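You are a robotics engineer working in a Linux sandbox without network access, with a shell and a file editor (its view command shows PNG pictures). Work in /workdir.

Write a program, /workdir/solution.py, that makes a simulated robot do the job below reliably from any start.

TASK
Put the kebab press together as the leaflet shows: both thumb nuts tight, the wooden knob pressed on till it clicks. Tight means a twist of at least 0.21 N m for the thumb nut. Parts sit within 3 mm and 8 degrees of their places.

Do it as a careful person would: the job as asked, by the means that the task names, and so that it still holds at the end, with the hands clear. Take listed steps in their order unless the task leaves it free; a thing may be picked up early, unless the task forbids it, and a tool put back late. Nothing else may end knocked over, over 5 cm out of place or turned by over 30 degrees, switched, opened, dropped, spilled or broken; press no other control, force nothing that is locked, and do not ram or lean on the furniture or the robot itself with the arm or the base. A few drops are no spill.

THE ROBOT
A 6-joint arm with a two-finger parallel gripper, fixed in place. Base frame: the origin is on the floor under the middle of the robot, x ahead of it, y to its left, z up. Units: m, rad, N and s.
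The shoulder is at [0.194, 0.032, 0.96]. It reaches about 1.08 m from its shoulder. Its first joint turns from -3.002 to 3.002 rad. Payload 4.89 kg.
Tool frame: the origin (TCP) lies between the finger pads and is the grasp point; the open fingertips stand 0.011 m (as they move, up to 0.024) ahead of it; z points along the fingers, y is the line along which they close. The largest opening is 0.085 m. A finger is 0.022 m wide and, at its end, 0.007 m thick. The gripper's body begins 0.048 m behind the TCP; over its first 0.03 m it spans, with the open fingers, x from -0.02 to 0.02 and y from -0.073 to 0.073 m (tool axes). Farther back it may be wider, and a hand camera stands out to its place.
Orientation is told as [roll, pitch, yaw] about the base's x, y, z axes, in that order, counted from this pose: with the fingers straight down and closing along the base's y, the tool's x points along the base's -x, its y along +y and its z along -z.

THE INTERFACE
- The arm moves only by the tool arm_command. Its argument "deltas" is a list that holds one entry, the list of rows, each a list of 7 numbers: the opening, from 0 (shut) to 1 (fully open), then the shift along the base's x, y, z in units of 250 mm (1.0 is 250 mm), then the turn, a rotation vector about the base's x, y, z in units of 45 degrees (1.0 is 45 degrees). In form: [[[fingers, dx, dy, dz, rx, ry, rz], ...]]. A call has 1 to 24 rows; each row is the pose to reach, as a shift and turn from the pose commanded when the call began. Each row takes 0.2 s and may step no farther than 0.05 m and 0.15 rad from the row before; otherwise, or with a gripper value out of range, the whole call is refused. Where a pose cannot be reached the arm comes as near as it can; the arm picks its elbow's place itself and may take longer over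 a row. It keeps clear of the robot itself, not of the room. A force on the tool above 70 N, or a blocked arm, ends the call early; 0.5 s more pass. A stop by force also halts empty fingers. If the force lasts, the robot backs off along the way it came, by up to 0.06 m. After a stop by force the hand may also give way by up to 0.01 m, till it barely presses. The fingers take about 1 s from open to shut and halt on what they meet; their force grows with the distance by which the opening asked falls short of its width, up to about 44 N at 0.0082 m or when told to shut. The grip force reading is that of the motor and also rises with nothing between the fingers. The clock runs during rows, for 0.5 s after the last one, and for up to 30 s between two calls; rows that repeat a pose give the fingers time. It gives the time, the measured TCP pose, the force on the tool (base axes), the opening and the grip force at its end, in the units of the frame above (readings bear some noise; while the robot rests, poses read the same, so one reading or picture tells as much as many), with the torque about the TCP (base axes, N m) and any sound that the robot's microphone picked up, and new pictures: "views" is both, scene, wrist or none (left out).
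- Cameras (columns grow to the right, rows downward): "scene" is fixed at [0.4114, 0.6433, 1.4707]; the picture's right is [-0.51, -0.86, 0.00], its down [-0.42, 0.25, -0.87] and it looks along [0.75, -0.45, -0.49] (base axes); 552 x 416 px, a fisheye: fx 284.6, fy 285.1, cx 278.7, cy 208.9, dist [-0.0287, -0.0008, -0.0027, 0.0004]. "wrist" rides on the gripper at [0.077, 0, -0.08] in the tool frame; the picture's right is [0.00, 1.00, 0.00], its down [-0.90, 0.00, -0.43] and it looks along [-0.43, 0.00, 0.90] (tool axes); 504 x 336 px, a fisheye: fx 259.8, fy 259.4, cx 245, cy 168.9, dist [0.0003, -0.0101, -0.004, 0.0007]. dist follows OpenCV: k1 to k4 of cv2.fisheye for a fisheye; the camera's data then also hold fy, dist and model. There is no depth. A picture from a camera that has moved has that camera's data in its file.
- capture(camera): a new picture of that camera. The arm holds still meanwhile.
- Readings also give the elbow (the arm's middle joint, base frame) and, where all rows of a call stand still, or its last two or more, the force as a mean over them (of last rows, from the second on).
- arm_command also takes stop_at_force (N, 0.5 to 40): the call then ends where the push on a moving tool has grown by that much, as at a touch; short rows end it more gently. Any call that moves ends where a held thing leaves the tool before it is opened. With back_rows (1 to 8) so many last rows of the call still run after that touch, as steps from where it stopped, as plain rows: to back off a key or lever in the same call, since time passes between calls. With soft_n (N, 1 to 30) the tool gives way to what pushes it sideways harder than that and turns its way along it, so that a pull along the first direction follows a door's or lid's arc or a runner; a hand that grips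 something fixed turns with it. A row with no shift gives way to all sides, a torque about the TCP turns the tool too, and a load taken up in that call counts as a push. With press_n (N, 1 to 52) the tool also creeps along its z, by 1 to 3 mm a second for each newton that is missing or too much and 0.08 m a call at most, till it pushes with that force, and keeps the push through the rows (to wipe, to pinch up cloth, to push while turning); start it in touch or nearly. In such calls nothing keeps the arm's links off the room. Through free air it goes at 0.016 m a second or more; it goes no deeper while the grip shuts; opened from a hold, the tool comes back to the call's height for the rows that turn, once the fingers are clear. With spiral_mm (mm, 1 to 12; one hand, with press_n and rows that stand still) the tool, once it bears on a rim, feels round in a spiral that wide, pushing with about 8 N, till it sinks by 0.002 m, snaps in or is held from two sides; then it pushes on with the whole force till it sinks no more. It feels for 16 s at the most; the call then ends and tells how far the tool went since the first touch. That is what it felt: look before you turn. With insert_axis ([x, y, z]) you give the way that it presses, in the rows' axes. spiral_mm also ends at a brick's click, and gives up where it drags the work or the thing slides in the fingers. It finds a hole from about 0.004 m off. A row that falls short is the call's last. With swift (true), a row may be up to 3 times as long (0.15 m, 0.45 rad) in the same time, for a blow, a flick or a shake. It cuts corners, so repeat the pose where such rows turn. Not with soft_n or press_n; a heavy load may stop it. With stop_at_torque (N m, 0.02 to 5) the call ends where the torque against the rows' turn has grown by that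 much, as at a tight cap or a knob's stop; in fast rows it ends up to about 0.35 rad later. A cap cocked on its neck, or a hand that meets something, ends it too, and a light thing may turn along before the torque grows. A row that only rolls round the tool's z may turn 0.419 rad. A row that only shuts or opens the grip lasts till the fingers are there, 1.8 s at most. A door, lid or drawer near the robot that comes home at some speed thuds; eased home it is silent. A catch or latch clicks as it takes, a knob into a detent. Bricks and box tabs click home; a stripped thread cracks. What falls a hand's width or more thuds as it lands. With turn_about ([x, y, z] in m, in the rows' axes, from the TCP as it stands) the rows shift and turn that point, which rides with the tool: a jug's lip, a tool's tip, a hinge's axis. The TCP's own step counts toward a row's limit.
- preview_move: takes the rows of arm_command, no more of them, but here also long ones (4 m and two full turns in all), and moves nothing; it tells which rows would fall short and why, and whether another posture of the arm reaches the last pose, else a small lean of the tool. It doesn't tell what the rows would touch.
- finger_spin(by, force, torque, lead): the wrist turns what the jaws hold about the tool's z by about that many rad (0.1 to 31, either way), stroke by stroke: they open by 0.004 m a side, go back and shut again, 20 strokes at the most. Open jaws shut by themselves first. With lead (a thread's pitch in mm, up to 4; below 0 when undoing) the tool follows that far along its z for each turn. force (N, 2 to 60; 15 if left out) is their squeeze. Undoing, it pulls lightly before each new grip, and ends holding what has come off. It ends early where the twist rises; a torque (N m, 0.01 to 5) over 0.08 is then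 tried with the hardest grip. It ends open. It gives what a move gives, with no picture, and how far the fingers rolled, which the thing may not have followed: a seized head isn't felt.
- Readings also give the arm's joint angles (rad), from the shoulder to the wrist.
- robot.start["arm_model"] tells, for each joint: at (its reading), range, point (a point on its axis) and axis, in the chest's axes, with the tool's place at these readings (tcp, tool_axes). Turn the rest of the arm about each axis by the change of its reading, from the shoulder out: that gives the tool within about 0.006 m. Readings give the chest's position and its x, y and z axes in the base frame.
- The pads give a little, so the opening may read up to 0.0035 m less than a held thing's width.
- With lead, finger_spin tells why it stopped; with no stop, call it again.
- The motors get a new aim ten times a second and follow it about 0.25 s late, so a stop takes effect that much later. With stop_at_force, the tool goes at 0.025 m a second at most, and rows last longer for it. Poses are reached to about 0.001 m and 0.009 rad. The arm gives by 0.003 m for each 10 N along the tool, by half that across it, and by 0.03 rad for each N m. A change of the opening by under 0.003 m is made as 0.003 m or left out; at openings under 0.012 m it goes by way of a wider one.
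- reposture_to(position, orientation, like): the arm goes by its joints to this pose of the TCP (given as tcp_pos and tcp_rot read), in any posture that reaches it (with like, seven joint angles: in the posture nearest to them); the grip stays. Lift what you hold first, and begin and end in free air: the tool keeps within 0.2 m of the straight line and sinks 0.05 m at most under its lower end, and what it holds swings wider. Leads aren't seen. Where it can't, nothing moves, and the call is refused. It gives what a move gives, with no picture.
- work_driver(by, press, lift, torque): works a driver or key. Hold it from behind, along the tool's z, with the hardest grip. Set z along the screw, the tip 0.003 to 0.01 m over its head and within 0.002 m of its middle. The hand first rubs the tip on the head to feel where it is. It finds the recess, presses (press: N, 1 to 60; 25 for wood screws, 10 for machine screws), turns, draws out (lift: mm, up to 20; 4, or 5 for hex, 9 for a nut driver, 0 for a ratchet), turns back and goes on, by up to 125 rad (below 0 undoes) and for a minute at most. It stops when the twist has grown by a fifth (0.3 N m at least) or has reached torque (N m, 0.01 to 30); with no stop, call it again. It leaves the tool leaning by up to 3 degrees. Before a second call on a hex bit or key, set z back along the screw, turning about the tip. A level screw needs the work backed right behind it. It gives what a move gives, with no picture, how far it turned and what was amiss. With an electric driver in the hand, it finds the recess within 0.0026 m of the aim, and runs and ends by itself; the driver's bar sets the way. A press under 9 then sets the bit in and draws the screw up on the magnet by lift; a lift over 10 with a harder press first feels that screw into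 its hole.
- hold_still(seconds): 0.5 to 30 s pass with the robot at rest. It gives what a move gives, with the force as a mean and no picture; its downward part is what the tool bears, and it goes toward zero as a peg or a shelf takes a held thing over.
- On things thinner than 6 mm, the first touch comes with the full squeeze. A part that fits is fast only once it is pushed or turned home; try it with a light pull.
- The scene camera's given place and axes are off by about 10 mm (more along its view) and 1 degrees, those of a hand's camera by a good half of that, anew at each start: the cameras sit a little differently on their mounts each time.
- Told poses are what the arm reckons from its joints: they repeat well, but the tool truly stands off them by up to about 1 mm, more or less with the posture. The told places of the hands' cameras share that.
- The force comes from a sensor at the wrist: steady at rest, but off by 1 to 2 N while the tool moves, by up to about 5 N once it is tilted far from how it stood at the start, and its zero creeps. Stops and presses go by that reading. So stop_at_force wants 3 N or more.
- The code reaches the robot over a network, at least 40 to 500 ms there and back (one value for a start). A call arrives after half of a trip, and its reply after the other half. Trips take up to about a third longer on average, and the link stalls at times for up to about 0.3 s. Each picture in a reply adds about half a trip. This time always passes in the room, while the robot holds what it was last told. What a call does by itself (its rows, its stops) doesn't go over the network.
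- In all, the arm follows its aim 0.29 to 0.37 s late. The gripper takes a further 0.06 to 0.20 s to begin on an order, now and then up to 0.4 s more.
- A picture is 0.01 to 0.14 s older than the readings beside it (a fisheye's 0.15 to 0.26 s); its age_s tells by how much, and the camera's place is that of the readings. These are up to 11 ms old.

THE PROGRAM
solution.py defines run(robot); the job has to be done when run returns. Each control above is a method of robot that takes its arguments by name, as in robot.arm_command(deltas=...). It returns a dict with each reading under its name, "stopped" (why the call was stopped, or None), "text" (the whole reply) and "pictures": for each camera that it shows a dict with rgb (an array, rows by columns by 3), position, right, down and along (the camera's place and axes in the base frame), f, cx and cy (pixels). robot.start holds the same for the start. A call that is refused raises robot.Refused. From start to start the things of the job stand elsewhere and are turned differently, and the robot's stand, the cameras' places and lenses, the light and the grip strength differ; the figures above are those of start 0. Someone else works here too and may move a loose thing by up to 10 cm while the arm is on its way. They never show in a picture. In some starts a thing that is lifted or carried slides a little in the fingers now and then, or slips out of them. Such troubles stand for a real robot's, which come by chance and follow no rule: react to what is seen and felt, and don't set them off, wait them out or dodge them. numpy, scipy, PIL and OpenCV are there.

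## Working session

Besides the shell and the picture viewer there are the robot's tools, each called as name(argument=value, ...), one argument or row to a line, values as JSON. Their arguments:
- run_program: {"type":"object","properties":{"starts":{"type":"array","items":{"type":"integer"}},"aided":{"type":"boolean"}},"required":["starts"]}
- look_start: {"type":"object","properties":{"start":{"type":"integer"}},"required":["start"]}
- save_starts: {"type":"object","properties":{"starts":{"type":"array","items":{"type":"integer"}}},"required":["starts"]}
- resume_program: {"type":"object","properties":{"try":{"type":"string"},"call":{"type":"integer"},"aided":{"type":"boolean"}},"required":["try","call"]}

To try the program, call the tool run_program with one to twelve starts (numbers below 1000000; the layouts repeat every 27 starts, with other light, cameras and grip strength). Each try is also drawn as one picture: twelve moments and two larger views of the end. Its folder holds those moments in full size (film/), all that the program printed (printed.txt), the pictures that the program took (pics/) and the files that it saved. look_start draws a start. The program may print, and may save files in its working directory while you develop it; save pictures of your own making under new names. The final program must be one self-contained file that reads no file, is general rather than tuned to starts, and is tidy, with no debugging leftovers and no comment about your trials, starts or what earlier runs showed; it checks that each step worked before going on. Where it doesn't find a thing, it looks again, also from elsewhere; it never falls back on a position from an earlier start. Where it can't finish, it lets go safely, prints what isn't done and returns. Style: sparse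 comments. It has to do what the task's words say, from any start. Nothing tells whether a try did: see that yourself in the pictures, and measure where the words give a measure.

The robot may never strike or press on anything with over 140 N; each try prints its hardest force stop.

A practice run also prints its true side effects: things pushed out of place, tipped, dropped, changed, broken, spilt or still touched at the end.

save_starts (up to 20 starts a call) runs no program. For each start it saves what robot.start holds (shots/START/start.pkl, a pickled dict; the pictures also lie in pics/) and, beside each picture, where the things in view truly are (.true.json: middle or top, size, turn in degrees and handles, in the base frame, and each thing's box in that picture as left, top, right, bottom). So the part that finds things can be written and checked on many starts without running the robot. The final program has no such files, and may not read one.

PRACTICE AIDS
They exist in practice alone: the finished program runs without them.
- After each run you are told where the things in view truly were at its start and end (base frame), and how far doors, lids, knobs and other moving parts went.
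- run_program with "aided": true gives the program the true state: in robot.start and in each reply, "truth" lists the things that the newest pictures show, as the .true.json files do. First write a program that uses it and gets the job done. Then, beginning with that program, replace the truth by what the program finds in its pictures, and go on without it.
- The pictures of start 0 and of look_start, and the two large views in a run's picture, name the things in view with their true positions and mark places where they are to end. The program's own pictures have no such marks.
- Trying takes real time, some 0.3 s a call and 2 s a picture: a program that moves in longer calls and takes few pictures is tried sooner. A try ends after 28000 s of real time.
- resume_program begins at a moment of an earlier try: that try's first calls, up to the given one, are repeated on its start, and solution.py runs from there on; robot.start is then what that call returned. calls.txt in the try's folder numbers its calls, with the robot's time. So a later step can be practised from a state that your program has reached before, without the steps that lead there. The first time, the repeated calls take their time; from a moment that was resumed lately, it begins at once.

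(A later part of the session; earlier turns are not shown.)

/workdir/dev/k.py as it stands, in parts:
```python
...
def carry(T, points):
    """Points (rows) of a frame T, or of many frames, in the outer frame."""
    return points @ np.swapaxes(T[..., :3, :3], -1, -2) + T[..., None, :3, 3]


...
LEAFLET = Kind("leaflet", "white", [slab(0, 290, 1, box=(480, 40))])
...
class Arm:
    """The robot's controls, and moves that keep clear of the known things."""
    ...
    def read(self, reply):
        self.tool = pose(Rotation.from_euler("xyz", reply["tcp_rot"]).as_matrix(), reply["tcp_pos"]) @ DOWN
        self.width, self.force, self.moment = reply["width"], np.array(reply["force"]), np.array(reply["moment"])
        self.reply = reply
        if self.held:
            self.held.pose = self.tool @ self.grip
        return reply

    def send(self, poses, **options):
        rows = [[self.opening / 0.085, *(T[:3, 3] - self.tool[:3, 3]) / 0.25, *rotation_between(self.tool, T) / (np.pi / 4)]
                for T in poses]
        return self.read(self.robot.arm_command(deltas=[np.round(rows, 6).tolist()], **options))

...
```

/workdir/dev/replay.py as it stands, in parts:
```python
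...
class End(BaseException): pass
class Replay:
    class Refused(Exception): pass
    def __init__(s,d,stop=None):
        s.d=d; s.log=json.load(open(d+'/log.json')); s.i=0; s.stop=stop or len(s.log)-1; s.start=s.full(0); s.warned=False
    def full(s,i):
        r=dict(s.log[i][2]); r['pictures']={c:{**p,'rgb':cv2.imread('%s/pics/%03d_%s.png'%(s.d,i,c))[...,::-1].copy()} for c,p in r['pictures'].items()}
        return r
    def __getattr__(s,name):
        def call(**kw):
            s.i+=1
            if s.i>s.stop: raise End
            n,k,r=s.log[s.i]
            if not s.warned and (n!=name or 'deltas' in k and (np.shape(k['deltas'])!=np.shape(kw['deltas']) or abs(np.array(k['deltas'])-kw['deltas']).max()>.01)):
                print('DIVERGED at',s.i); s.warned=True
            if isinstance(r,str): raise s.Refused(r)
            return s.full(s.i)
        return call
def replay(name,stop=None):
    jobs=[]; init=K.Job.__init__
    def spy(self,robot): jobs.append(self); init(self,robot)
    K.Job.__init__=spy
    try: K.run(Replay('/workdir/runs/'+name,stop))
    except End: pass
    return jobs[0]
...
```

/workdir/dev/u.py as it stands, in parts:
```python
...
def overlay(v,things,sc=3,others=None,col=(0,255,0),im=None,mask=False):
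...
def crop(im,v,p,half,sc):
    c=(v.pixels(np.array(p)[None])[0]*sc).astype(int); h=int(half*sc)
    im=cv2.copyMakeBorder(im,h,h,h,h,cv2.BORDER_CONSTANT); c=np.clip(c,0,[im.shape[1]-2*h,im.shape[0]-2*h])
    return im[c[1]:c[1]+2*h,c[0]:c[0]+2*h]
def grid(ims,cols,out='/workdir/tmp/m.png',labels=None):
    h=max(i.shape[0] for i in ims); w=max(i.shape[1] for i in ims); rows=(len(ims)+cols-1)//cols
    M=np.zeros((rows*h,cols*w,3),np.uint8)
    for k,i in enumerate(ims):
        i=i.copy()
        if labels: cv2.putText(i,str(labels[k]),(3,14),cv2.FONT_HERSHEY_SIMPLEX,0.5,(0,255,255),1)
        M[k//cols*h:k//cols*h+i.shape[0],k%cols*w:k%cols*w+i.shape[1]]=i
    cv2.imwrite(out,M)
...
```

```bash
cd /workdir && cut -c1-210 runs/016_start2/printed.txt | sed 's/np.float64//g' | head -125
```

```text
[16 45s cpu5] locate stand 0.44 stand [ 0.7288 -0.2811  0.849 ] t0 err[ 0.8 -1.1  0. ] tt0
[16 45s cpu6] locate crossbar 0.52 crossbar [ 0.8524 -0.0409  0.773 ] t0 err[ 2.4  0.1 -0. ] tt0
[16 45s cpu10] locate nozzle 0.49 nozzle [ 0.4764 -0.2593  0.78  ] t0 err[ 0.4 -0.3  0. ] tt0
[16 45s cpu11] mount [ 3.  -0.8  1.9  5.4  3.4 -3.7]
[16 45s cpu12] locate collar 0.47 collar [0.8364 0.1487 0.76  ] t0 err[ 1.4 -1.3 -0. ] tt0
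[16 45s cpu15] locate thumb nut 0.55 thumb nut [ 0.5057 -0.3419  0.76  ] t0 err[ 1.7 -0.9 -0. ] tt0
[16 45s cpu17] locate thumb nut 0.54 thumb nut [ 0.3994 -0.3645  0.76  ] t0 err[ 1.4 -1.5 -0. ] tt0
[16 45s cpu19] locate knob 0.55 knob [ 0.3238 -0.417   0.77  ] t0 err[ 1.8 -1.  -0. ] tt0
[16 45s cpu23] locate yoke 0.52 yoke [ 0.9179 -0.1099  0.772 ] t0 err[ 0.9 -0.9  0. ] tt0
[16 45s cpu24] locate spacer 0.62 spacer [ 0.7358 -0.0679  0.781 ] t0 err[ 0.8 -0.9  0. ] tt0
[16 45s cpu25] locate spacer 0.6 spacer [ 0.6294 -0.1048  0.781 ] t0 err[ 1.4 -0.8 -0. ] tt0
[16 45s cpu26] locate piston 0.47 piston [ 0.5235 -0.5256  0.8145] t0 err[ 1.5 -1.6  0.5] tt0
[16 45s cpu29] locate dish 0.41 dish [ 0.5328 -0.1597  0.7635] t0 err[ 0.8 -1.7 -0.5] tt0
[16 45s cpu36] locate barrel 0.43 barrel [ 0.631  -0.469   0.7895] t0 err[ 1.  -1.   0.5] tt0
[16 45s cpu37] holder 0.49 [ 0.1604 -0.1006  0.012 ]
[16 45s cpu37] rest 0.33 [-0.2569  0.0549  0.012 ]
[28 109s cpu45] mount [ 2.5 -1.   2.1  4.8  4.5 -3.3]
[28 109s cpu45] stand stand [ 0.7285 -0.2814  0.849 ] t0 err[ 0.5 -1.4  0. ] tt0
[28 109s cpu45] == dish ((0.28063698548240873), (0.20801875183364513), (0,))
[30 121s cpu45] confirm 0.42 dish [ 0.5327 -0.1589  0.7635] t0 err[ 0.7 -0.9 -0.5] tt0
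[33 128s cpu45] gripped 0.0053 [-0.3121 -0.1741 -0.0715] [-1.  -1.   4.3]
[37 140s cpu46] in hand firm 0.14 [-0.5 -0.1  0.   0.   0.5  0. ] loose 0.23 [-0.5  0.1  9.   0.1 -8.   0. ]
[37 140s cpu46] held dish [ 0.7315 -0.2844  0.7893] t0 err[ 4.5 -4.4 -5.7] tt4
[39 143s cpu46] in hand firm 0.21 [-0.3  0.1  0.   0.   0.7  0. ] loose 0.21 [-0.8  0.1  1.   0.  14.4  0. ]
[39 143s cpu46] held dish [ 0.7289 -0.2813  0.7963] t0 err[ 3.9 -4.3 -5.7] tt4
[39 143s cpu47] confirm 0.41 stand [ 0.7285 -0.2814  0.849 ] t0 err[ 0.5 -1.4  0. ] tt0
[41 146s cpu47] entry 21 at 17.1 off [ 0.0405 -0.0318] F[-0.2, 0.4, 0.9] M[-0.01, 0.08, 0.03] w0.0048  
[42 147s cpu47] down at 16.0 F[-0.8, 0.8, 1.3] M[-0.05, 0.02, 0.04] w0.0048  
[45 153s cpu47] seated 0.17 [-0.2722  0.3714 18.    ] dish [ 0.7288 -0.2811  0.7815] t0 err[ 3.8 -4.1 -2.5] tt4
[45 153s cpu47] == spacer ((0.2193904025979813), (0.06959146868987466), (0,))
[47 159s cpu47] confirm 0.54 spacer [ 0.6292 -0.1051  0.781 ] t0 err[ 1.2 -1.1 -0. ] tt0
[50 165s cpu47] gripped 0.0248 [-0.7    -0.3899  0.0445] [-0.4  0.   0.6]
[53 172s cpu48] in hand firm 0.23 [-0.2  0.5 -0.  -0.  -1.8 -0.1] loose 0.21 [ -4.7   0.    5.5   0.1 -60.2   0. ]
[53 172s cpu48] held spacer [ 0.7082 -0.2131  0.9875] t0 err[ 0.2 -1.1  0.5] tt1
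[53 172s cpu48] confirm 0.49 stand [ 0.7287 -0.2814  0.849 ] t0 err[ 0.7 -1.4  0. ] tt0
[55 176s cpu48] entry 194 at 190.6 off [-0.2605  0.1757] F[-0.3, 0.3, 0.2] M[-0.07, -0.02, 0.03] w0.0248  
[57 180s cpu48] entry 163 at 160.0 off [-0.3295 -0.0311] F[-0.7, 0.5, 0.5] M[-0.06, 0.07, 0.04] w0.0248  
[59 185s cpu48] down at 82.5 F[-0.4, 0.1, 0.3] M[-0.04, -0.01, 0.05] w0.0248  
[62 190s cpu48] seated 0.39 [-71.5782   0.0169  18.    ] spacer [ 0.7084 -0.2128  0.799 ] t0 err[ 0.4 -1.8 -0. ] tt0
[62 190s cpu48] == spacer ((0.22023969114626854), (0.06866985407926476), (0,))
[64 196s cpu48] confirm 0.56 spacer [ 0.7358 -0.0683  0.781 ] t0 err[ 0.8 -1.3 -0. ] tt0
[67 202s cpu48] gripped 0.0248 [0.0308 0.1564 0.5512] [-0.3  0.1  0.5]
[70 211s cpu49] in hand firm 0.34 [ 0.6  0.8 -0.  -0.   2.3 -0.1] loose 0.3 [   5.5    0.6   12.8   -0.4 -209.2    0. ]
[70 211s cpu49] held spacer [ 0.7499 -0.3504  0.9873] t0 err[ 0.9 -1.4  0.3] tt1
[70 211s cpu49] confirm 0.39 stand [ 0.7287 -0.2814  0.849 ] t0 err[ 0.7 -1.4  0. ] tt0
[72 214s cpu49] entry 194 at 189.5 off [ 0.1404 -0.6281] F[-0.5, 0.2, 0.4] M[-0.04, -0.04, 0.05] w0.0248  
[74 218s cpu49] entry 163 at 159.2 off [ 0.1096 -0.6038] F[-0.4, 0.1, 0.1] M[-0.04, -0.05, 0.04] w0.0248  
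[76 223s cpu49] down at 82.7 F[-0.2, -0.3, 0.1] M[0.01, -0.03, 0.04] w0.0244  
[79 229s cpu49] seated 0.29 [-70.9965   0.2151  18.    ] spacer [ 0.7089 -0.2133  0.799 ] t0 err[ 0.9 -2.3 -0. ] tt0
[79 229s cpu49] seated 0.31 [72.4134 -0.0765 18.    ] spacer [ 0.7491 -0.3509  0.799 ] t0 err[ 1.1 -0.9  0. ] tt0
[79 229s cpu49] == yoke ((0.006083333651527283), (0.04452399097931874), (0,))
[81 235s cpu50] confirm 0.6 yoke [ 0.9175 -0.1105  0.772 ] t0 err[ 0.5 -1.5 -0. ] tt0
[84 241s cpu50] gripped 0.058 [-0.1222  0.1257  0.1287] [-0.8  0.4  1.5]
[87 249s cpu50] in hand firm 0.33 [-0.7  0.8 -0.  -0.  -2.3 -0.1] loose 0.27 [ -0.8   0.4   0.5  -0.1 -53.7   0. ]
[87 249s cpu50] held yoke [ 0.7292 -0.2826  0.9642] t180 err[ 0.2 -0.6  0.2] tt0
[87 249s cpu50] confirm 0.33 stand [ 0.7289 -0.2827  0.849 ] t0 err[ 0.9 -2.7  0. ] tt0
[89 253s cpu50] entry 194 at 190.3 off [ 0.0282 -0.1115] F[0.4, 0.2, -2.2] M[-0.04, 0.08, 0.06] w0.0580  
[91 257s cpu50] entry 163 at 158.8 off [-0.7661  0.5719] F[0.1, 1.1, -2.0] M[-0.05, 0.05, 0.07] w0.0580  
[93 260s cpu50] down at 120.9 F[0.5, 0.1, -2.5] M[-0.04, 0.1, 0.05] w0.0580  
[96 265s cpu51] seated 0.59 [-0.7128  0.1572 76.    ] yoke [ 0.7288 -0.282   0.834 ] t0 err[ 0.8 -1.  -0. ] tt0
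[96 265s cpu51] == nozzle ((0.1128050395717965), (0.0005521536213182065), (0,))
[98 270s cpu51] confirm 0.55 nozzle [ 0.4775 -0.26    0.78  ] t0 err[ 1.5 -1.  -0. ] tt0
[101 276s cpu51] gripped 0.0499 [-0.0563  0.3686 -0.2841] [0.  0.  0.3]
[104 284s cpu51] in hand firm 0.39 [ 0.   0.7 -0.  -0.  -2.  -0. ] loose 0.3 [ 3.4  0.1 -3.5 -0.1 24.3  0. ]
[104 284s cpu51] held nozzle [ 0.7299 -0.2824  0.8714] t0 err[ 0.9 -1.4 -0.6] tt1
[104 284s cpu52] confirm 0.34 stand [ 0.7281 -0.282   0.849 ] t0 err[ 0.1 -2.   0. ] tt0
[104 284s cpu52] seated 0.44 [-0.1213  0.3487 76.    ] yoke [ 0.7284 -0.2818  0.834 ] t0 err[ 0.4 -0.8 -0. ] tt0
[106 288s cpu52] entry 88 at 83.6 off [ 0.1956 -0.4352] F[0.1, 0.5, -2.1] M[-0.09, 0.01, 0.04] w0.0499  
[108 290s cpu52] entry 78 at 74.5 off [ 0.5905 -0.1576] F[0.2, 0.3, -1.6] M[-0.05, 0.05, 0.06] w0.0499  
[110 293s cpu52] down at 59.9 F[0.7, 1.0, 2.4] M[-0.12, 0.01, 0.08] w0.0499  
[113 298s cpu52] seated 0.51 [ 0.417   1.4077 60.    ] nozzle [ 0.7296 -0.282   0.832 ] t0 err[ 0.6 -1.   0. ] tt0
[113 298s cpu52] == barrel ((4.5781972952956274e-05), (0.00021450860787831206), (0,))
[115 304s cpu53] confirm 0.44 barrel [ 0.6308 -0.4688  0.7895] t0 err[ 0.8 -0.8  0.5] tt0
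[118 311s cpu53] gripped 0.0573 [-0.4616 -0.5051  0.0255] [-0.4  0.8  0.5]
[122 320s cpu53] in hand firm 0.29 [ 0.   0.2 -0.  -0.   3.5 -0. ] loose 0.31 [ -6.1  -0.1   6.1  -0.1 -22.8   0. ]
[122 320s cpu53] held barrel [ 0.7296 -0.2822  0.9017] t0 err[ 0.6 -0.2  0.7] tt1
[122 320s cpu54] confirm 0.35 stand [ 0.7284 -0.2821  0.849 ] t0 err[ 0.4 -2.1  0. ] tt0
[122 320s cpu54] seated 0 [ 0.278   1.3576 60.    ] nozzle [ 0.7298 -0.282   0.832 ] t0 err[ 0.8 -1.   0. ] tt0
[124 324s cpu54] entry 100 at 96.0 off [ 0.0542 -0.2412] F[0.0, 1.1, -1.2] M[-0.14, 0.05, 0.06] w0.0573  
[126 327s cpu54] down at 88.8 F[-0.1, 0.2, -1.3] M[-0.03, 0.01, 0.04] w0.0573 stopped in row 3: touch 
[129 332s cpu54] seated 0.29 [ 1.2974  1.7983 88.    ] barrel [ 0.7305 -0.2828  0.8775] t0 err[ 1.5 -0.8  0.5] tt0
[129 332s cpu54] == piston ((3.502015771849276e-05), (0.00102810942366252), (0,))
[131 338s cpu54] confirm 0.53 piston [ 0.523  -0.525   0.8145] t0 err[ 1.  -1.   0.5] tt0
[134 345s cpu54] gripped 0.014 [ 0.0749 -0.0211 -0.298 ] [-0.4  0.4  0.5]
[138 354s cpu55] in hand firm 0.44 [-0.2  0.6  0.  -0.  -5.4 -0. ] loose 0.44 [-0.9  0.6  0.9 -0.4 -1.5 -0. ]
[138 354s cpu55] held piston [ 0.7309 -0.284   0.9895] t1 err[ 0.9 -1.  -0.5] tt1
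[138 354s cpu56] confirm 0.41 stand [ 0.7286 -0.2819  0.849 ] t0 err[ 0.6 -1.9  0. ] tt0
[138 354s cpu56] seated 0.35 [ 1.275   1.8602 88.    ] barrel [ 0.7307 -0.2826  0.8775] t0 err[ 1.7 -0.6  0.5] tt0
[140 358s cpu56] entry 163 at 159.3 off [ 0.6157 -1.1044] F[-0.1, 0.5, -0.7] M[-0.13, 0.11, 0.05] w0.0140  
[142 363s cpu56] down at 100.1 F[-0.3, 0.1, 0.4] M[-0.03, 0.15, 0.04] w0.0140 stopped in row 3: touch 
[145 368s cpu56] seated 0.26 [  1.9993   2.5537 100.    ] piston [ 0.7316 -0.2831  0.9145] t0 err[ 1.6 -1.1  0.5] tt0
[145 368s cpu56] == crossbar ((0.28965453576206623), (0.024090975807133656), (0,))
[148 377s cpu56] confirm 0.65 crossbar [ 0.8514 -0.0416  0.773 ] t0 err[ 1.4 -0.6 -0. ] tt0
[151 383s cpu56] gripped 0.034 [ 0.3457 -0.3117 -0.0242] [-0.5  1.2  1. ]
[155 394s cpu56] in hand firm 0.51 [-0.8  0.8 -0.  -0.  -2.5  0.2] loose 0.51 [-0.9  0.8 -0.5 -0.   2.9  0.1]
[155 394s cpu56] held crossbar [ 0.7322 -0.2836  0.9958] t180 err[ 1.2 -1.6 -0.2] tt0
[155 394s cpu57] confirm 0.37 stand [ 0.728  -0.2815  0.849 ] t0 err[ 0.  -1.5  0. ] tt0
[155 394s cpu57] seated 0 [  1.9993   2.5537 100.    ] piston [ 0.731  -0.2827  0.9145] t0 err[ 1.  -0.7  0.5] tt0
[157 398s cpu57] entry 225 at 221.3 off [-0.4672 -0.1127] F[0.4, 0.5, -1.4] M[-0.06, 0.06, 0.06] w0.0340  
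[159 401s cpu57] entry 194 at 190.5 off [ 0.7183 -0.0653] F[0.2, -0.1, -1.5] M[-0.03, -0.01, 0.04] w0.0340  
[161 405s cpu57] down at 163.5 F[-0.1, 0.4, 3.2] M[-0.11, 0.02, 0.06] w0.0340  
[164 411s cpu57] seated 0.47 [  0.1608   0.9407 163.    ] crossbar [ 0.729  -0.2814  0.922 ] t0 err[ 1.  -0.4  0. ] tt0
[164 411s cpu57] == thumb nut ((0.0007874968506356106), (0.10239850924169674), (0,))
[166 417s cpu58] confirm 0.48 thumb nut [ 0.5056 -0.3414  0.76  ] t0 err[ 1.6 -0.4 -0. ] tt0
[169 424s cpu58] gripped 0.0297 [-0.0391 -0.1714 -0.1217] [0.  0.5 0.1]
[172 432s cpu58] in hand firm 0.29 [-0.8  0.2 -0.   0.  -0.3 -0. ] loose 0.32 [-3.2  0.3  2.2  0.   5.7 -0. ]
[172 432s cpu58] held thumb nut [ 0.7078 -0.2128  0.9654] t0 err[-0.2 -1.8  0.4] tt0
[172 432s cpu59] confirm 0.53 stand [ 0.7278 -0.2823  0.849 ] t0 err[-0.2 -2.3  0. ] tt0
[174 436s cpu59] entry 194 at 189.6 off [ 0.5659 -0.1665] F[-0.5, 0.7, -0.2] M[-0.04, 0.08, 0.03] w0.0297  
[174 436s cpu59] down at 189.6 F[-0.5, 0.7, -0.2] M[-0.04, 0.08, 0.03] w0.0297  
[175 477s cpu59] spin F[0.3, 0.6, 0.3] M[-0.1, 0.07, 0.05] w0.0444  
[178 522s cpu59] spin F[0.1, 0.5, -0.1] M[-0.06, 0.0, 0.04] w0.0444  
[181 568s cpu59] spin F[-0.2, -0.5, 0.1] M[0.06, -0.02, 0.03] w0.0444  
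[184 621s cpu59] spin F[0.0, -0.3, -0.1] M[0.03, 0.0, 0.03] w0.0444 the twist at the wrist rose to the torque asked for 
[187 626s cpu59] seated 0.15 [-71.9964   0.1767 177.    ] thumb nut [ 0.708  -0.2131  0.937 ] t0 err[ 1.  -2.1 -0. ] tt0
[187 626s cpu59] == thumb nut ((0.0012849553475006682), (0.1026074029509861), (0,))
[189 632s cpu59] confirm 0.48 thumb nut [ 0.3991 -0.3643  0.76  ] t0 err[ 1.1 -1.3 -0. ] tt0
[192 638s cpu60] gripped 0.0299 [ 0.0525 -0.3686 -0.824 ] [ 0.4 -0.3  0.8]
[195 646s cpu60] in hand firm 0.25 [-0.4  0.1  0.  -0.   1.3 -0. ] loose 0.27 [-2.3  0.1  2.1  0.  11.4 -0. ]
[195 646s cpu60] held thumb nut [ 0.7481 -0.3515  0.9664] t0 err[ 1.1 -1.5  0.4] tt1
[195 646s cpu61] confirm 0.29 stand [ 0.7282 -0.2806  0.849 ] t0 err[ 0.2 -0.6  0. ] tt0
[197 650s cpu61] entry 194 at 189.8 off [ 0.8411 -0.8089] F[1.8, -2.1, -0.3] M[-0.03, 0.03, 0.04] w0.0299  
[197 650s cpu61] down at 189.8 F[1.8, -2.1, -0.3] M[-0.03, 0.03, 0.04] w0.0299  
[198 693s cpu61] spin F[0.2, -0.1, 0.1] M[0.02, 0.05, 0.02] w0.0449  
[201 740s cpu61] spin F[0.3, -0.4, 0.1] M[0.04, 0.05, 0.02] w0.0449  
```

```bash
cd /workdir && cut -c1-260 runs/016_start5/printed.txt | sed 's/np.float64//g' | sed -n '17,112p' | grep -v "confirm\|gripped"
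```

```text
[33 124s cpu38] mount [-0.6 -0.9  3.2 -0.9  3.4  9.9]
[33 124s cpu38] stand stand [ 0.7633 -0.1317  0.849 ] t0 err[ 0.3  0.3 -0. ] tt0
[33 124s cpu38] == dish ((0.27636418377415856), (0.26110937305815674), (0,))
[41 149s cpu39] in hand firm 0.18 [-0.3 -0.2  0.   0.  -0.8 -0. ] loose 0.29 [   3.    -0.    12.2   -0.  -244.3    0. ]
[41 149s cpu39] held dish [ 0.7655 -0.1372  0.7863] t13 err[ 3.5 -5.2 -4.7] tt4
[43 152s cpu39] in hand firm 0.24 [0.3 0.  0.  0.  0.4 0. ] loose 0.37 [ -6.2  -0.1   2.    0.1 194.1   0. ]
[43 152s cpu39] held dish [ 0.7643 -0.1313  0.7949] t10 err[ 5.3 -4.3 -7.1] tt13
[45 156s cpu39] in hand firm 0.35 [ 0.  -0.2  0.   0.   1.8  0. ] loose 0.35 [-0.9 -0.2  0.4  0.  21.3  0. ]
[45 156s cpu39] held dish [ 0.7637 -0.1314  0.7959] t0 err[ 4.7 -4.4 -7.1] tt5
[47 159s cpu39] entry 21 at 17.3 off [ 0.0826 -0.7042] F[0.4, 0.4, -0.3] M[-0.02, 0.08, -0.02] w0.0044  
[48 160s cpu39] down at 16.2 F[0.6, 0.1, -0.5] M[0.01, 0.11, -0.01] w0.0044  
[51 165s cpu40] seated 0.33 [ 0.0015  0.2635 18.    ] dish [ 0.7633 -0.131   0.7815] t0 err[ 4.3 -4.  -2.5] tt4
[51 165s cpu40] == spacer ((0.21965898278286133), (0.06887581917217717), (0,))
[59 183s cpu40] in hand firm 0.49 [-0.6 -0.2 -0.   0.  -1.1 -0.1] loose 0.47 [-1.  -0.2  0.2  0.2 10.5 -0.1]
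[59 183s cpu40] held spacer [ 0.7513 -0.2026  0.987 ] t0 err[ 0.3 -0.6 -0. ] tt1
[61 186s cpu41] entry 194 at 190.5 off [ 0.1204 -0.0935] F[-0.7, 0.3, -0.4] M[-0.06, -0.14, 0.04] w0.0248  
[63 190s cpu41] entry 163 at 158.8 off [ 0.0151 -0.51  ] F[-0.5, -0.2, 0.3] M[-0.03, -0.02, 0.01] w0.0248  
[65 195s cpu41] down at 83.5 F[-0.1, 0.6, -0.2] M[-0.11, -0.04, 0.04] w0.0248  
[68 200s cpu41] seated 0.25 [-72.8378   0.3302  18.    ] spacer [ 0.7513 -0.2032  0.799 ] t0 err[ 0.3 -0.2  0. ] tt0
[68 200s cpu41] == spacer ((0.21929859169834462), (0.068969200601288), (0,))
[77 222s cpu41] in hand firm 0.4 [-0.1 -0.2 -0.   0.  -2.8  0.1] loose 0.4 [  0.7  -0.2  -1.    0.3 -16.4   0.1]
[77 222s cpu41] held spacer [ 0.7755 -0.0603  0.9875] t0 err[ 0.5 -0.3  0.5] tt1
[79 225s cpu42] entry 194 at 190.4 off [-0.0488 -0.153 ] F[1.8, -0.5, -0.1] M[0.05, 0.24, 0.07] w0.0248  
[81 229s cpu42] entry 163 at 158.5 off [ 0.089 -0.49 ] F[1.7, -0.6, -0.3] M[0.06, 0.23, 0.09] w0.0248  
[83 234s cpu42] down at 83.0 F[0.8, 0.2, -0.3] M[-0.02, 0.11, 0.0] w0.0248  
[86 239s cpu42] seated 0 [-72.8378   0.3302  18.    ] spacer [ 0.7508 -0.2035  0.799 ] t0 err[-0.2 -0.5  0. ] tt0
[86 239s cpu42] seated 0.38 [72.1841  0.7081 18.    ] spacer [ 0.7748 -0.0604  0.799 ] t0 err[-0.2  0.6  0. ] tt0
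[86 239s cpu42] == yoke ((0.005270023577603309), (0.031246255034661368), (0,))
[94 257s cpu42] in hand firm 0.49 [ 0.2  0.3 -0.  -0.   0.9  0.2] loose 0.5 [ 0.3  0.2 -0.4  0.   4.5 -0.2]
[94 257s cpu42] held yoke [ 0.7637 -0.1317  0.9644] t180 err[0.7 0.3 0.4] tt0
[96 261s cpu43] entry 194 at 189.3 off [0.2512 0.0478] F[-0.2, 0.2, -3.3] M[-0.05, -0.08, 0.04] w0.0580  
[98 264s cpu43] entry 163 at 158.7 off [ 0.0319 -0.349 ] F[0.1, 0.2, -3.3] M[-0.01, 0.01, 0.01] w0.0580  
[100 268s cpu43] down at 121.2 F[0.4, 0.8, -2.9] M[-0.11, 0.04, 0.03] w0.0580  
[103 272s cpu43] seated 0.59 [-0.1307  0.0167 76.    ] yoke [ 0.7628 -0.1319  0.834 ] t0 err[0.8 0.1 0. ] tt0
[103 272s cpu43] == nozzle ((0.11277506900862339), (0.0007369501863247919), (0,))
[112 293s cpu44] in hand firm 0.4 [ 0.2 -0.   0.   0.   2.2 -0. ] loose 0.4 [ 0.1 -0.  -0.1  0.  12.  -0. ]
[112 293s cpu44] held nozzle [ 0.7632 -0.1321  0.8722] t0 err[ 0.2 -0.1  0.2] tt0
[112 293s cpu44] seated 0.53 [ 0.0279  0.0811 76.    ] yoke [ 0.7631 -0.1319  0.834 ] t0 err[1.1 0.1 0. ] tt0
[114 296s cpu44] entry 88 at 84.0 off [-0.0838 -0.0336] F[0.4, 0.9, -2.3] M[-0.15, 0.06, 0.02] w0.0496  
[116 299s cpu44] entry 78 at 73.8 off [-0.514   0.2231] F[0.3, 0.4, -2.4] M[-0.07, 0.03, -0.01] w0.0496  
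[118 301s cpu44] down at 60.3 F[0.2, 0.6, 2.1] M[-0.06, 0.1, 0.04] w0.0496  
[121 307s cpu45] seated 0.5 [ 0.1486  0.9779 60.    ] nozzle [ 0.7622 -0.1316  0.832 ] t0 err[ 0.2 -0.6  0. ] tt0
[121 307s cpu45] == barrel ((1.0848073088003396e-05), (0.0007637339294141255), (0,))
[129 327s cpu45] in hand firm 0.38 [-0.2 -0.   0.  -0.  -1.1  0. ] loose 0.44 [-0.7  0.   1.  -0.3  1.8  0. ]
[129 327s cpu45] held barrel [ 0.7623 -0.1316  0.9017] t0 err[0.3 0.4 0.7] tt1
[129 327s cpu46] seated 0 [ 0.2614  0.9384 60.    ] nozzle [ 0.7621 -0.1317  0.832 ] t0 err[ 0.1 -0.7 -0. ] tt0
[131 330s cpu46] entry 100 at 96.5 off [-0.5539  0.2306] F[0.5, 0.8, -2.1] M[-0.15, 0.06, -0.01] w0.0576  
[133 333s cpu46] down at 88.5 F[-0.4, 0.9, 2.8] M[-0.07, 0.07, 0.01] w0.0576  
[136 339s cpu46] seated 0.3 [ 0.5443  1.5123 88.    ] barrel [ 0.7616 -0.1313  0.8775] t0 err[0.6 0.7 0.5] tt0
[136 339s cpu46] == piston ((3.51429449555285e-05), (0.0005064082865632358), (0,))
[144 358s cpu47] in hand firm 0.49 [-0.   0.1 -0.  -0.  -2.7 -0. ] loose 0.52 [-0.4  0.  -1.5 -0.4  4.6  0. ]
[144 358s cpu47] held piston [ 0.7612 -0.1314  0.9895] t0 err[ 0.2 -0.4  0.5] tt0
[144 358s cpu48] seated 0.35 [ 0.1795  1.9034 88.    ] barrel [ 0.761  -0.1314  0.8775] t0 err[0.  0.6 0.5] tt0
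[146 362s cpu48] entry 163 at 159.1 off [0.0948 0.0793] F[0.1, 0.6, -1.1] M[-0.1, -0.01, 0.01] w0.0136  
[148 367s cpu48] down at 100.3 F[1.2, 0.5, 0.1] M[-0.09, 0.16, 0.01] w0.0136 stopped in row 3: touch 
[151 372s cpu48] seated 0.25 [ -0.1799   1.5407 100.    ] piston [ 0.7613 -0.1318  0.9145] t0 err[-0.7 -0.8  0.5] tt0
[151 372s cpu48] == crossbar ((0.26595488080321644), (0.00470612799485506), (0,))
[160 392s cpu49] in hand firm 0.36 [-0.2  0.2  0.  -0.   3.2  0.7] loose 0.56 [-0.4  0.4  2.8 -0.  -6.2  0.9]
[160 392s cpu49] held crossbar [ 0.7608 -0.1316  0.9938] t0 err[0.8 0.4 0.8] tt0
[162 395s cpu49] in hand firm 0.56 [ 0.5  0.  -0.   0.  -0.2  0. ] loose 0.56 [ 0.5  0.  -0.2  0.1  0.8  0.1]
[162 395s cpu49] held crossbar [ 0.7623 -0.132   0.9959] t0 err[0.3 0.  0.9] tt0
[162 395s cpu49] seated 0 [ -0.1799   1.5407 100.    ] piston [ 0.7615 -0.1319  0.9145] t0 err[-0.5 -0.9  0.5] tt0
[164 398s cpu49] entry 225 at 221.7 off [-0.9225  0.2858] F[-0.1, 0.8, -2.0] M[-0.11, -0.05, 0.03] w0.0340  
[166 402s cpu49] entry 194 at 190.3 off [ 0.1529 -0.4468] F[-0.2, 1.2, -1.0] M[-0.12, -0.16, 0.05] w0.0340  
[168 405s cpu49] down at 164.3 F[-0.8, 0.5, -0.1] M[-0.09, -0.12, 0.06] w0.0340 stopped in row 3: touch 
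[171 410s cpu50] seated 0.54 [ -0.5113  -0.1829 163.    ] crossbar [ 0.7632 -0.1326  0.922 ] t0 err[ 0.2 -0.6  0. ] tt0
[171 410s cpu50] == thumb nut ((0.0009435265458521025), (0.10246687760515805), (0,))
the arm was stopped: stopped in row 6: the held thing left the tool; the commanded pose is now the measured one; trying again
[187 443s cpu52] locate thumb nut 0.53 thumb nut [ 0.6522 -0.3428  0.76  ] t0 err[ 0.2  0.2 -0. ] tt0
[187 443s cpu52] == thumb nut ((0.0008839715232152279), (0.10250979303127344), (0,))
```

```bash
cd /workdir/dev && export OMP_NUM_THREADS=1 OPENBLAS_NUM_THREADS=1 && python3 - <<'E'
import json,numpy as np
np.set_printoptions(precision=3,suppress=True,linewidth=200)
L=json.load(open('/workdir/runs/016_start5/log.json'))
for i in range(200,len(L)):
    n,k,r=L[i]
    print(i,n,np.array(k['deltas'][0])[[0,-1]] if 'deltas' in k else k, len(k.get('deltas',[[]])[0]))
    print('   ',r if isinstance(r,str) else (r['tcp_pos'],r['tcp_rot'],r['joint angles'],r['stopped'],r['clock']))
E
cat > show.py <<'E'
"""show.py RUN call[,call..] [half] : crops of pictures with the job's model at that moment"""
from replay import *
import io,contextlib
name=sys.argv[1]; calls=[int(c) for c in sys.argv[2].split(',')]; half=int(sys.argv[3]) if sys.argv[3:] else 110
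ims=[]; labs=[]; last={}
snap=K.Arm.snap; send=K.Arm.send
def spy(self):
    v=snap(self); last['v']=v; last['i']=len(self.robot.log)-1; return v
def spy2(self,*a,**k):
    if last.get('i') in calls and last['i']==len(self.robot.log)-1:
        v=last['v']; sc=500/2/half; p=carry(v.tool,np.array([[0,0,0.035]]))[0]
        ims.append(crop(overlay(v,[],sc),v,p,half,sc)); labs.append(last['i'])
        im=overlay(v,[t for t in self.scenery if t.kind is not LEAFLET],sc); ims.append(crop(im,v,p,half,sc)); labs.append('')
    return send(self,*a,**k)
K.Arm.snap=spy; K.Arm.send=spy2
with contextlib.redirect_stdout(io.StringIO()) as f: replay(name,max(calls)+1)
print([l for l in f.getvalue().split('\n') if 'DIVERGED' in l])
grid(ims,4 if len(ims)>2 else 2,labels=labs)
E
python3 show.py 016_start2 30,37,39,45 140
```

```text
200 arm_command [[ 0.     0.     0.    -0.004  0.     0.     0.   ]
 [ 0.     0.     0.    -0.009  0.     0.     0.   ]] 2
    ([0.7508, -0.2042, 0.9722], [0.005, -0.042, 1.132], [-0.489, 0.571, 0.0, 1.267, 1.829, 1.529, -1.623], None, 468.6)
201 finger_spin {'by': 10, 'force': 20, 'torque': 0.27, 'lead': 2} 0
    ([0.7506, -0.2039, 0.9632], [-0.01, 0.036, -2.583], [-0.487, 0.567, 0.0, 1.299, 1.876, 1.532, 2.096], None, 500.8)
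202 arm_command [[0.522 0.    0.    0.02  0.    0.    0.   ]
 [0.522 0.    0.    0.02  0.    0.    0.   ]] 2
    ([0.7507, -0.2039, 0.9675], [-0.01, 0.036, -2.583], [-0.487, 0.564, 0.0, 1.293, 1.868, 1.532, 2.096], None, 501.9)
203 arm_command [[ 0.522  0.     0.     0.001  0.003  0.004 -0.126]
 [ 0.522  0.001  0.004  0.022  0.058  0.099 -2.765]] 22
    ([0.7501, -0.2045, 0.9705], [-0.042, 0.002, 2.733], [-0.489, 0.567, 0.0, 1.279, 1.845, 1.529, 3.061], None, 504.9)
204 arm_command [[ 0.522  0.003  0.007  0.011  0.026  0.069 -1.66 ]
 [ 0.522  0.004  0.007 -0.006  0.035  0.085 -2.036]] 7
    row 1 steps farther than a row can; nothing moved[ WARN:0@0.621] global loadsave.cpp:275 findDecoder imread_('/workdir/runs/016_start2/pics/004_wrist.png'): can't open/read file: check file path/integrity
Traceback (most recent call last):
  File "/workdir/dev/show.py", line 16, in <module>
    with contextlib.redirect_stdout(io.StringIO()) as f: replay(name,max(calls)+1)
                                                         ~~~~~~^^^^^^^^^^^^^^^^^^^
  File "/workdir/dev/replay.py", line 25, in replay
    try: K.run(Replay('/workdir/runs/'+name,stop))
         ~~~~~^^^^^^^^^^^^^^^^^^^^^^^^^^^^^^^^^^^^
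  File "/workdir/dev/k.py", line 1320, in run
    job.survey()
    ~~~~~~~~~~^^
  File "/workdir/dev/k.py", line 967, in survey
    views += self.tour()
             ~~~~~~~~~^^
  File "/workdir/dev/k.py", line 920, in tour
    return [self.look(at[:3, 3] + along * at[:3, 0], at[:3, :3] @ offset, at[:3, :3] @ side) for along, offset, side in (
            ~~~~~~~~~^^^^^^^^^^^^^^^^^^^^^^^^^^^^^^^^^^^^^^^^^^^^^^^^^^^^^^^^^^^^^^^^^^^^^^^
  File "/workdir/dev/k.py", line 805, in look
    return self.snap()
           ~~~~~~~~~^^
  File "/workdir/dev/k.py", line 907, in snap
    view = super().snap()
  File "/workdir/dev/show.py", line 8, in spy
    v=snap(self); last['v']=v; last['i']=len(self.robot.log)-1; return v
  File "/workdir/dev/k.py", line 715, in snap
    self.send([self.tool] * 2, views="wrist")
    ~~~~~~~~~^^^^^^^^^^^^^^^^^^^^^^^^^^^^^^^^
  File "/workdir/dev/show.py", line 14, in spy2
    return send(self,*a,**k)
  File "/workdir/dev/k.py", line 712, in send
    return self.read(self.robot.arm_command(deltas=[np.round(rows, 6).tolist()], **options))
                     ~~~~~~~~~~~~~~~~~~~~~~^^^^^^^^^^^^^^^^^^^^^^^^^^^^^^^^^^^^^^^^^^^^^^^^
  File "/workdir/dev/k.py", line 1342, in call
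    reply = getattr(self.inner, name)(**kw)
  File "/workdir/dev/replay.py", line 19, in call
    return s.full(s.i)
           ~~~~~~^^^^^
  File "/workdir/dev/replay.py", line 9, in full
    r=dict(s.log[i][2]); r['pictures']={c:{**p,'rgb':cv2.imread('%s/pics/%03d_%s.png'%(s.d,i,c))[...,::-1].copy()} for c,p in r['pictures'].items()}
                                                     ~~~~~~~~~~~~~~~~~~~~~~~~~~~~~~~~~~~~~~~~~~~^^^^^^^^^^
TypeError: 'NoneType' object is not subscriptable
```

View /workdir/tmp/m.png

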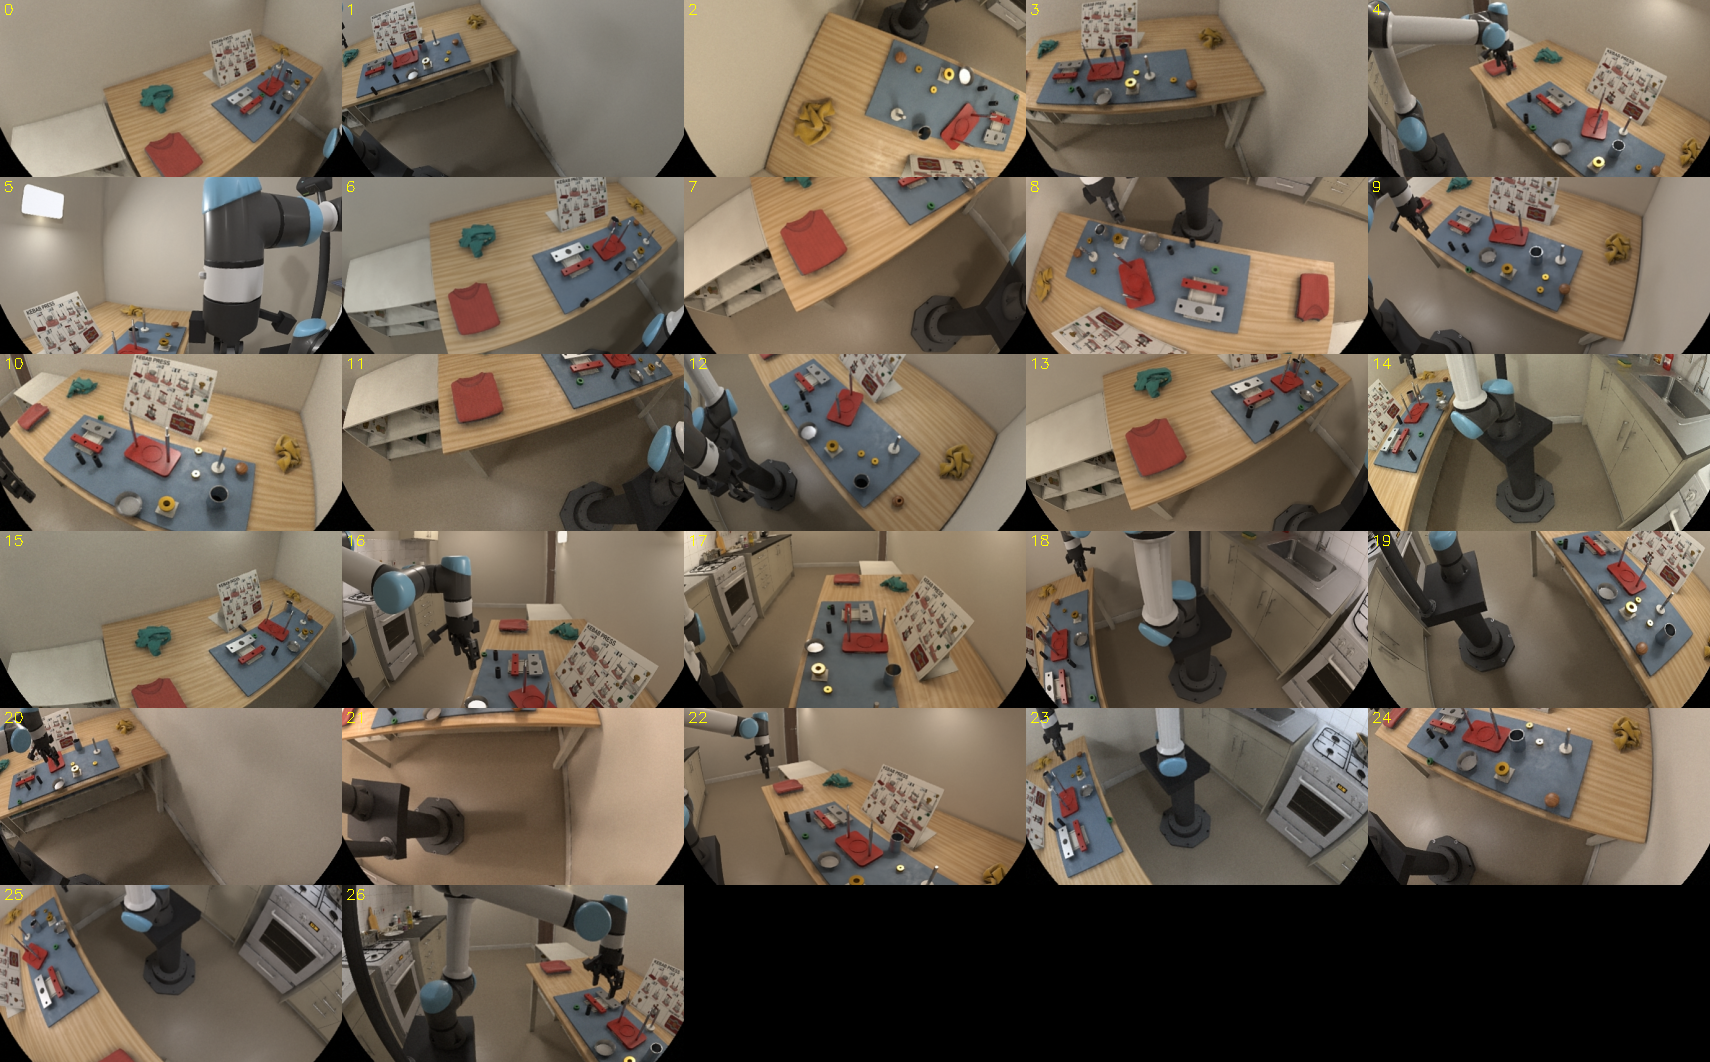

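```bash
cd /workdir/dev && ls ../runs/016_start2/pics | grep png | head -30 | tr '\n' ' '; python3 - <<'E'
import json
L=json.load(open('/workdir/runs/016_start2/log.json'))
print([i for i,(n,k,r) in enumerate(L) if r['pictures']][:30], sum(bool(r['pictures']) for n,k,r in L))
E
ls ../runs/016_start2/pics | grep -c wrist.png
```

```text
000_scene.png 000_wrist.png 002_wrist.png 005_wrist.png 009_wrist.png 012_wrist.png 015_wrist.png 019_wrist.png 022_wrist.png 025_wrist.png 028_wrist.png 031_wrist.png 033_wrist.png 040_wrist.png 043_wrist.png 052_wrist.png 054_wrist.png 062_wrist.png 064_wrist.png 072_wrist.png 082_wrist.png 085_wrist.png 092_wrist.png 102_wrist.png 105_wrist.png 112_wrist.png 122_wrist.png 124_wrist.png 131_wrist.png 141_wrist.png [0, 2, 4, 7, 9, 11, 14, 16, 18, 20, 22, 24, 28, 30, 37, 39, 45, 47, 53, 62, 64, 70, 79, 81, 87, 96, 98, 104, 113, 115] 53
53
```

```bash
cd /workdir/dev && export OMP_NUM_THREADS=1 OPENBLAS_NUM_THREADS=1 && python3 - <<'E'
p='replay.py'; s=open(p).read()
s=s.replace("""        r=dict(s.log[i][2]); r['pictures']={c:{**p,'rgb':cv2.imread('%s/pics/%03d_%s.png'%(s.d,i,c))[...,::-1].copy()} for c,p in r['pictures'].items()}
""","""        r=dict(s.log[i][2]); r['pictures']={c:{**p,'rgb':cv2.imread(picfile(s.d,s.log,i,c))[...,::-1].copy()} for c,p in r['pictures'].items()}
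""").replace("class Replay:","""def picfile(d,log,i,c='wrist'):
    n=sum(1 for _,_,r in log[:i] if not isinstance(r,str) and c in r['pictures'])
    return sorted(glob.glob(d+'/pics/*_%s.png'%c),key=lambda f:int(os.path.basename(f).split('_')[0]))[n]
class Replay:""")
open(p,'w').write(s)
E
python3 show.py 016_start2 30,37,39,45 140
```

```text
[]
```

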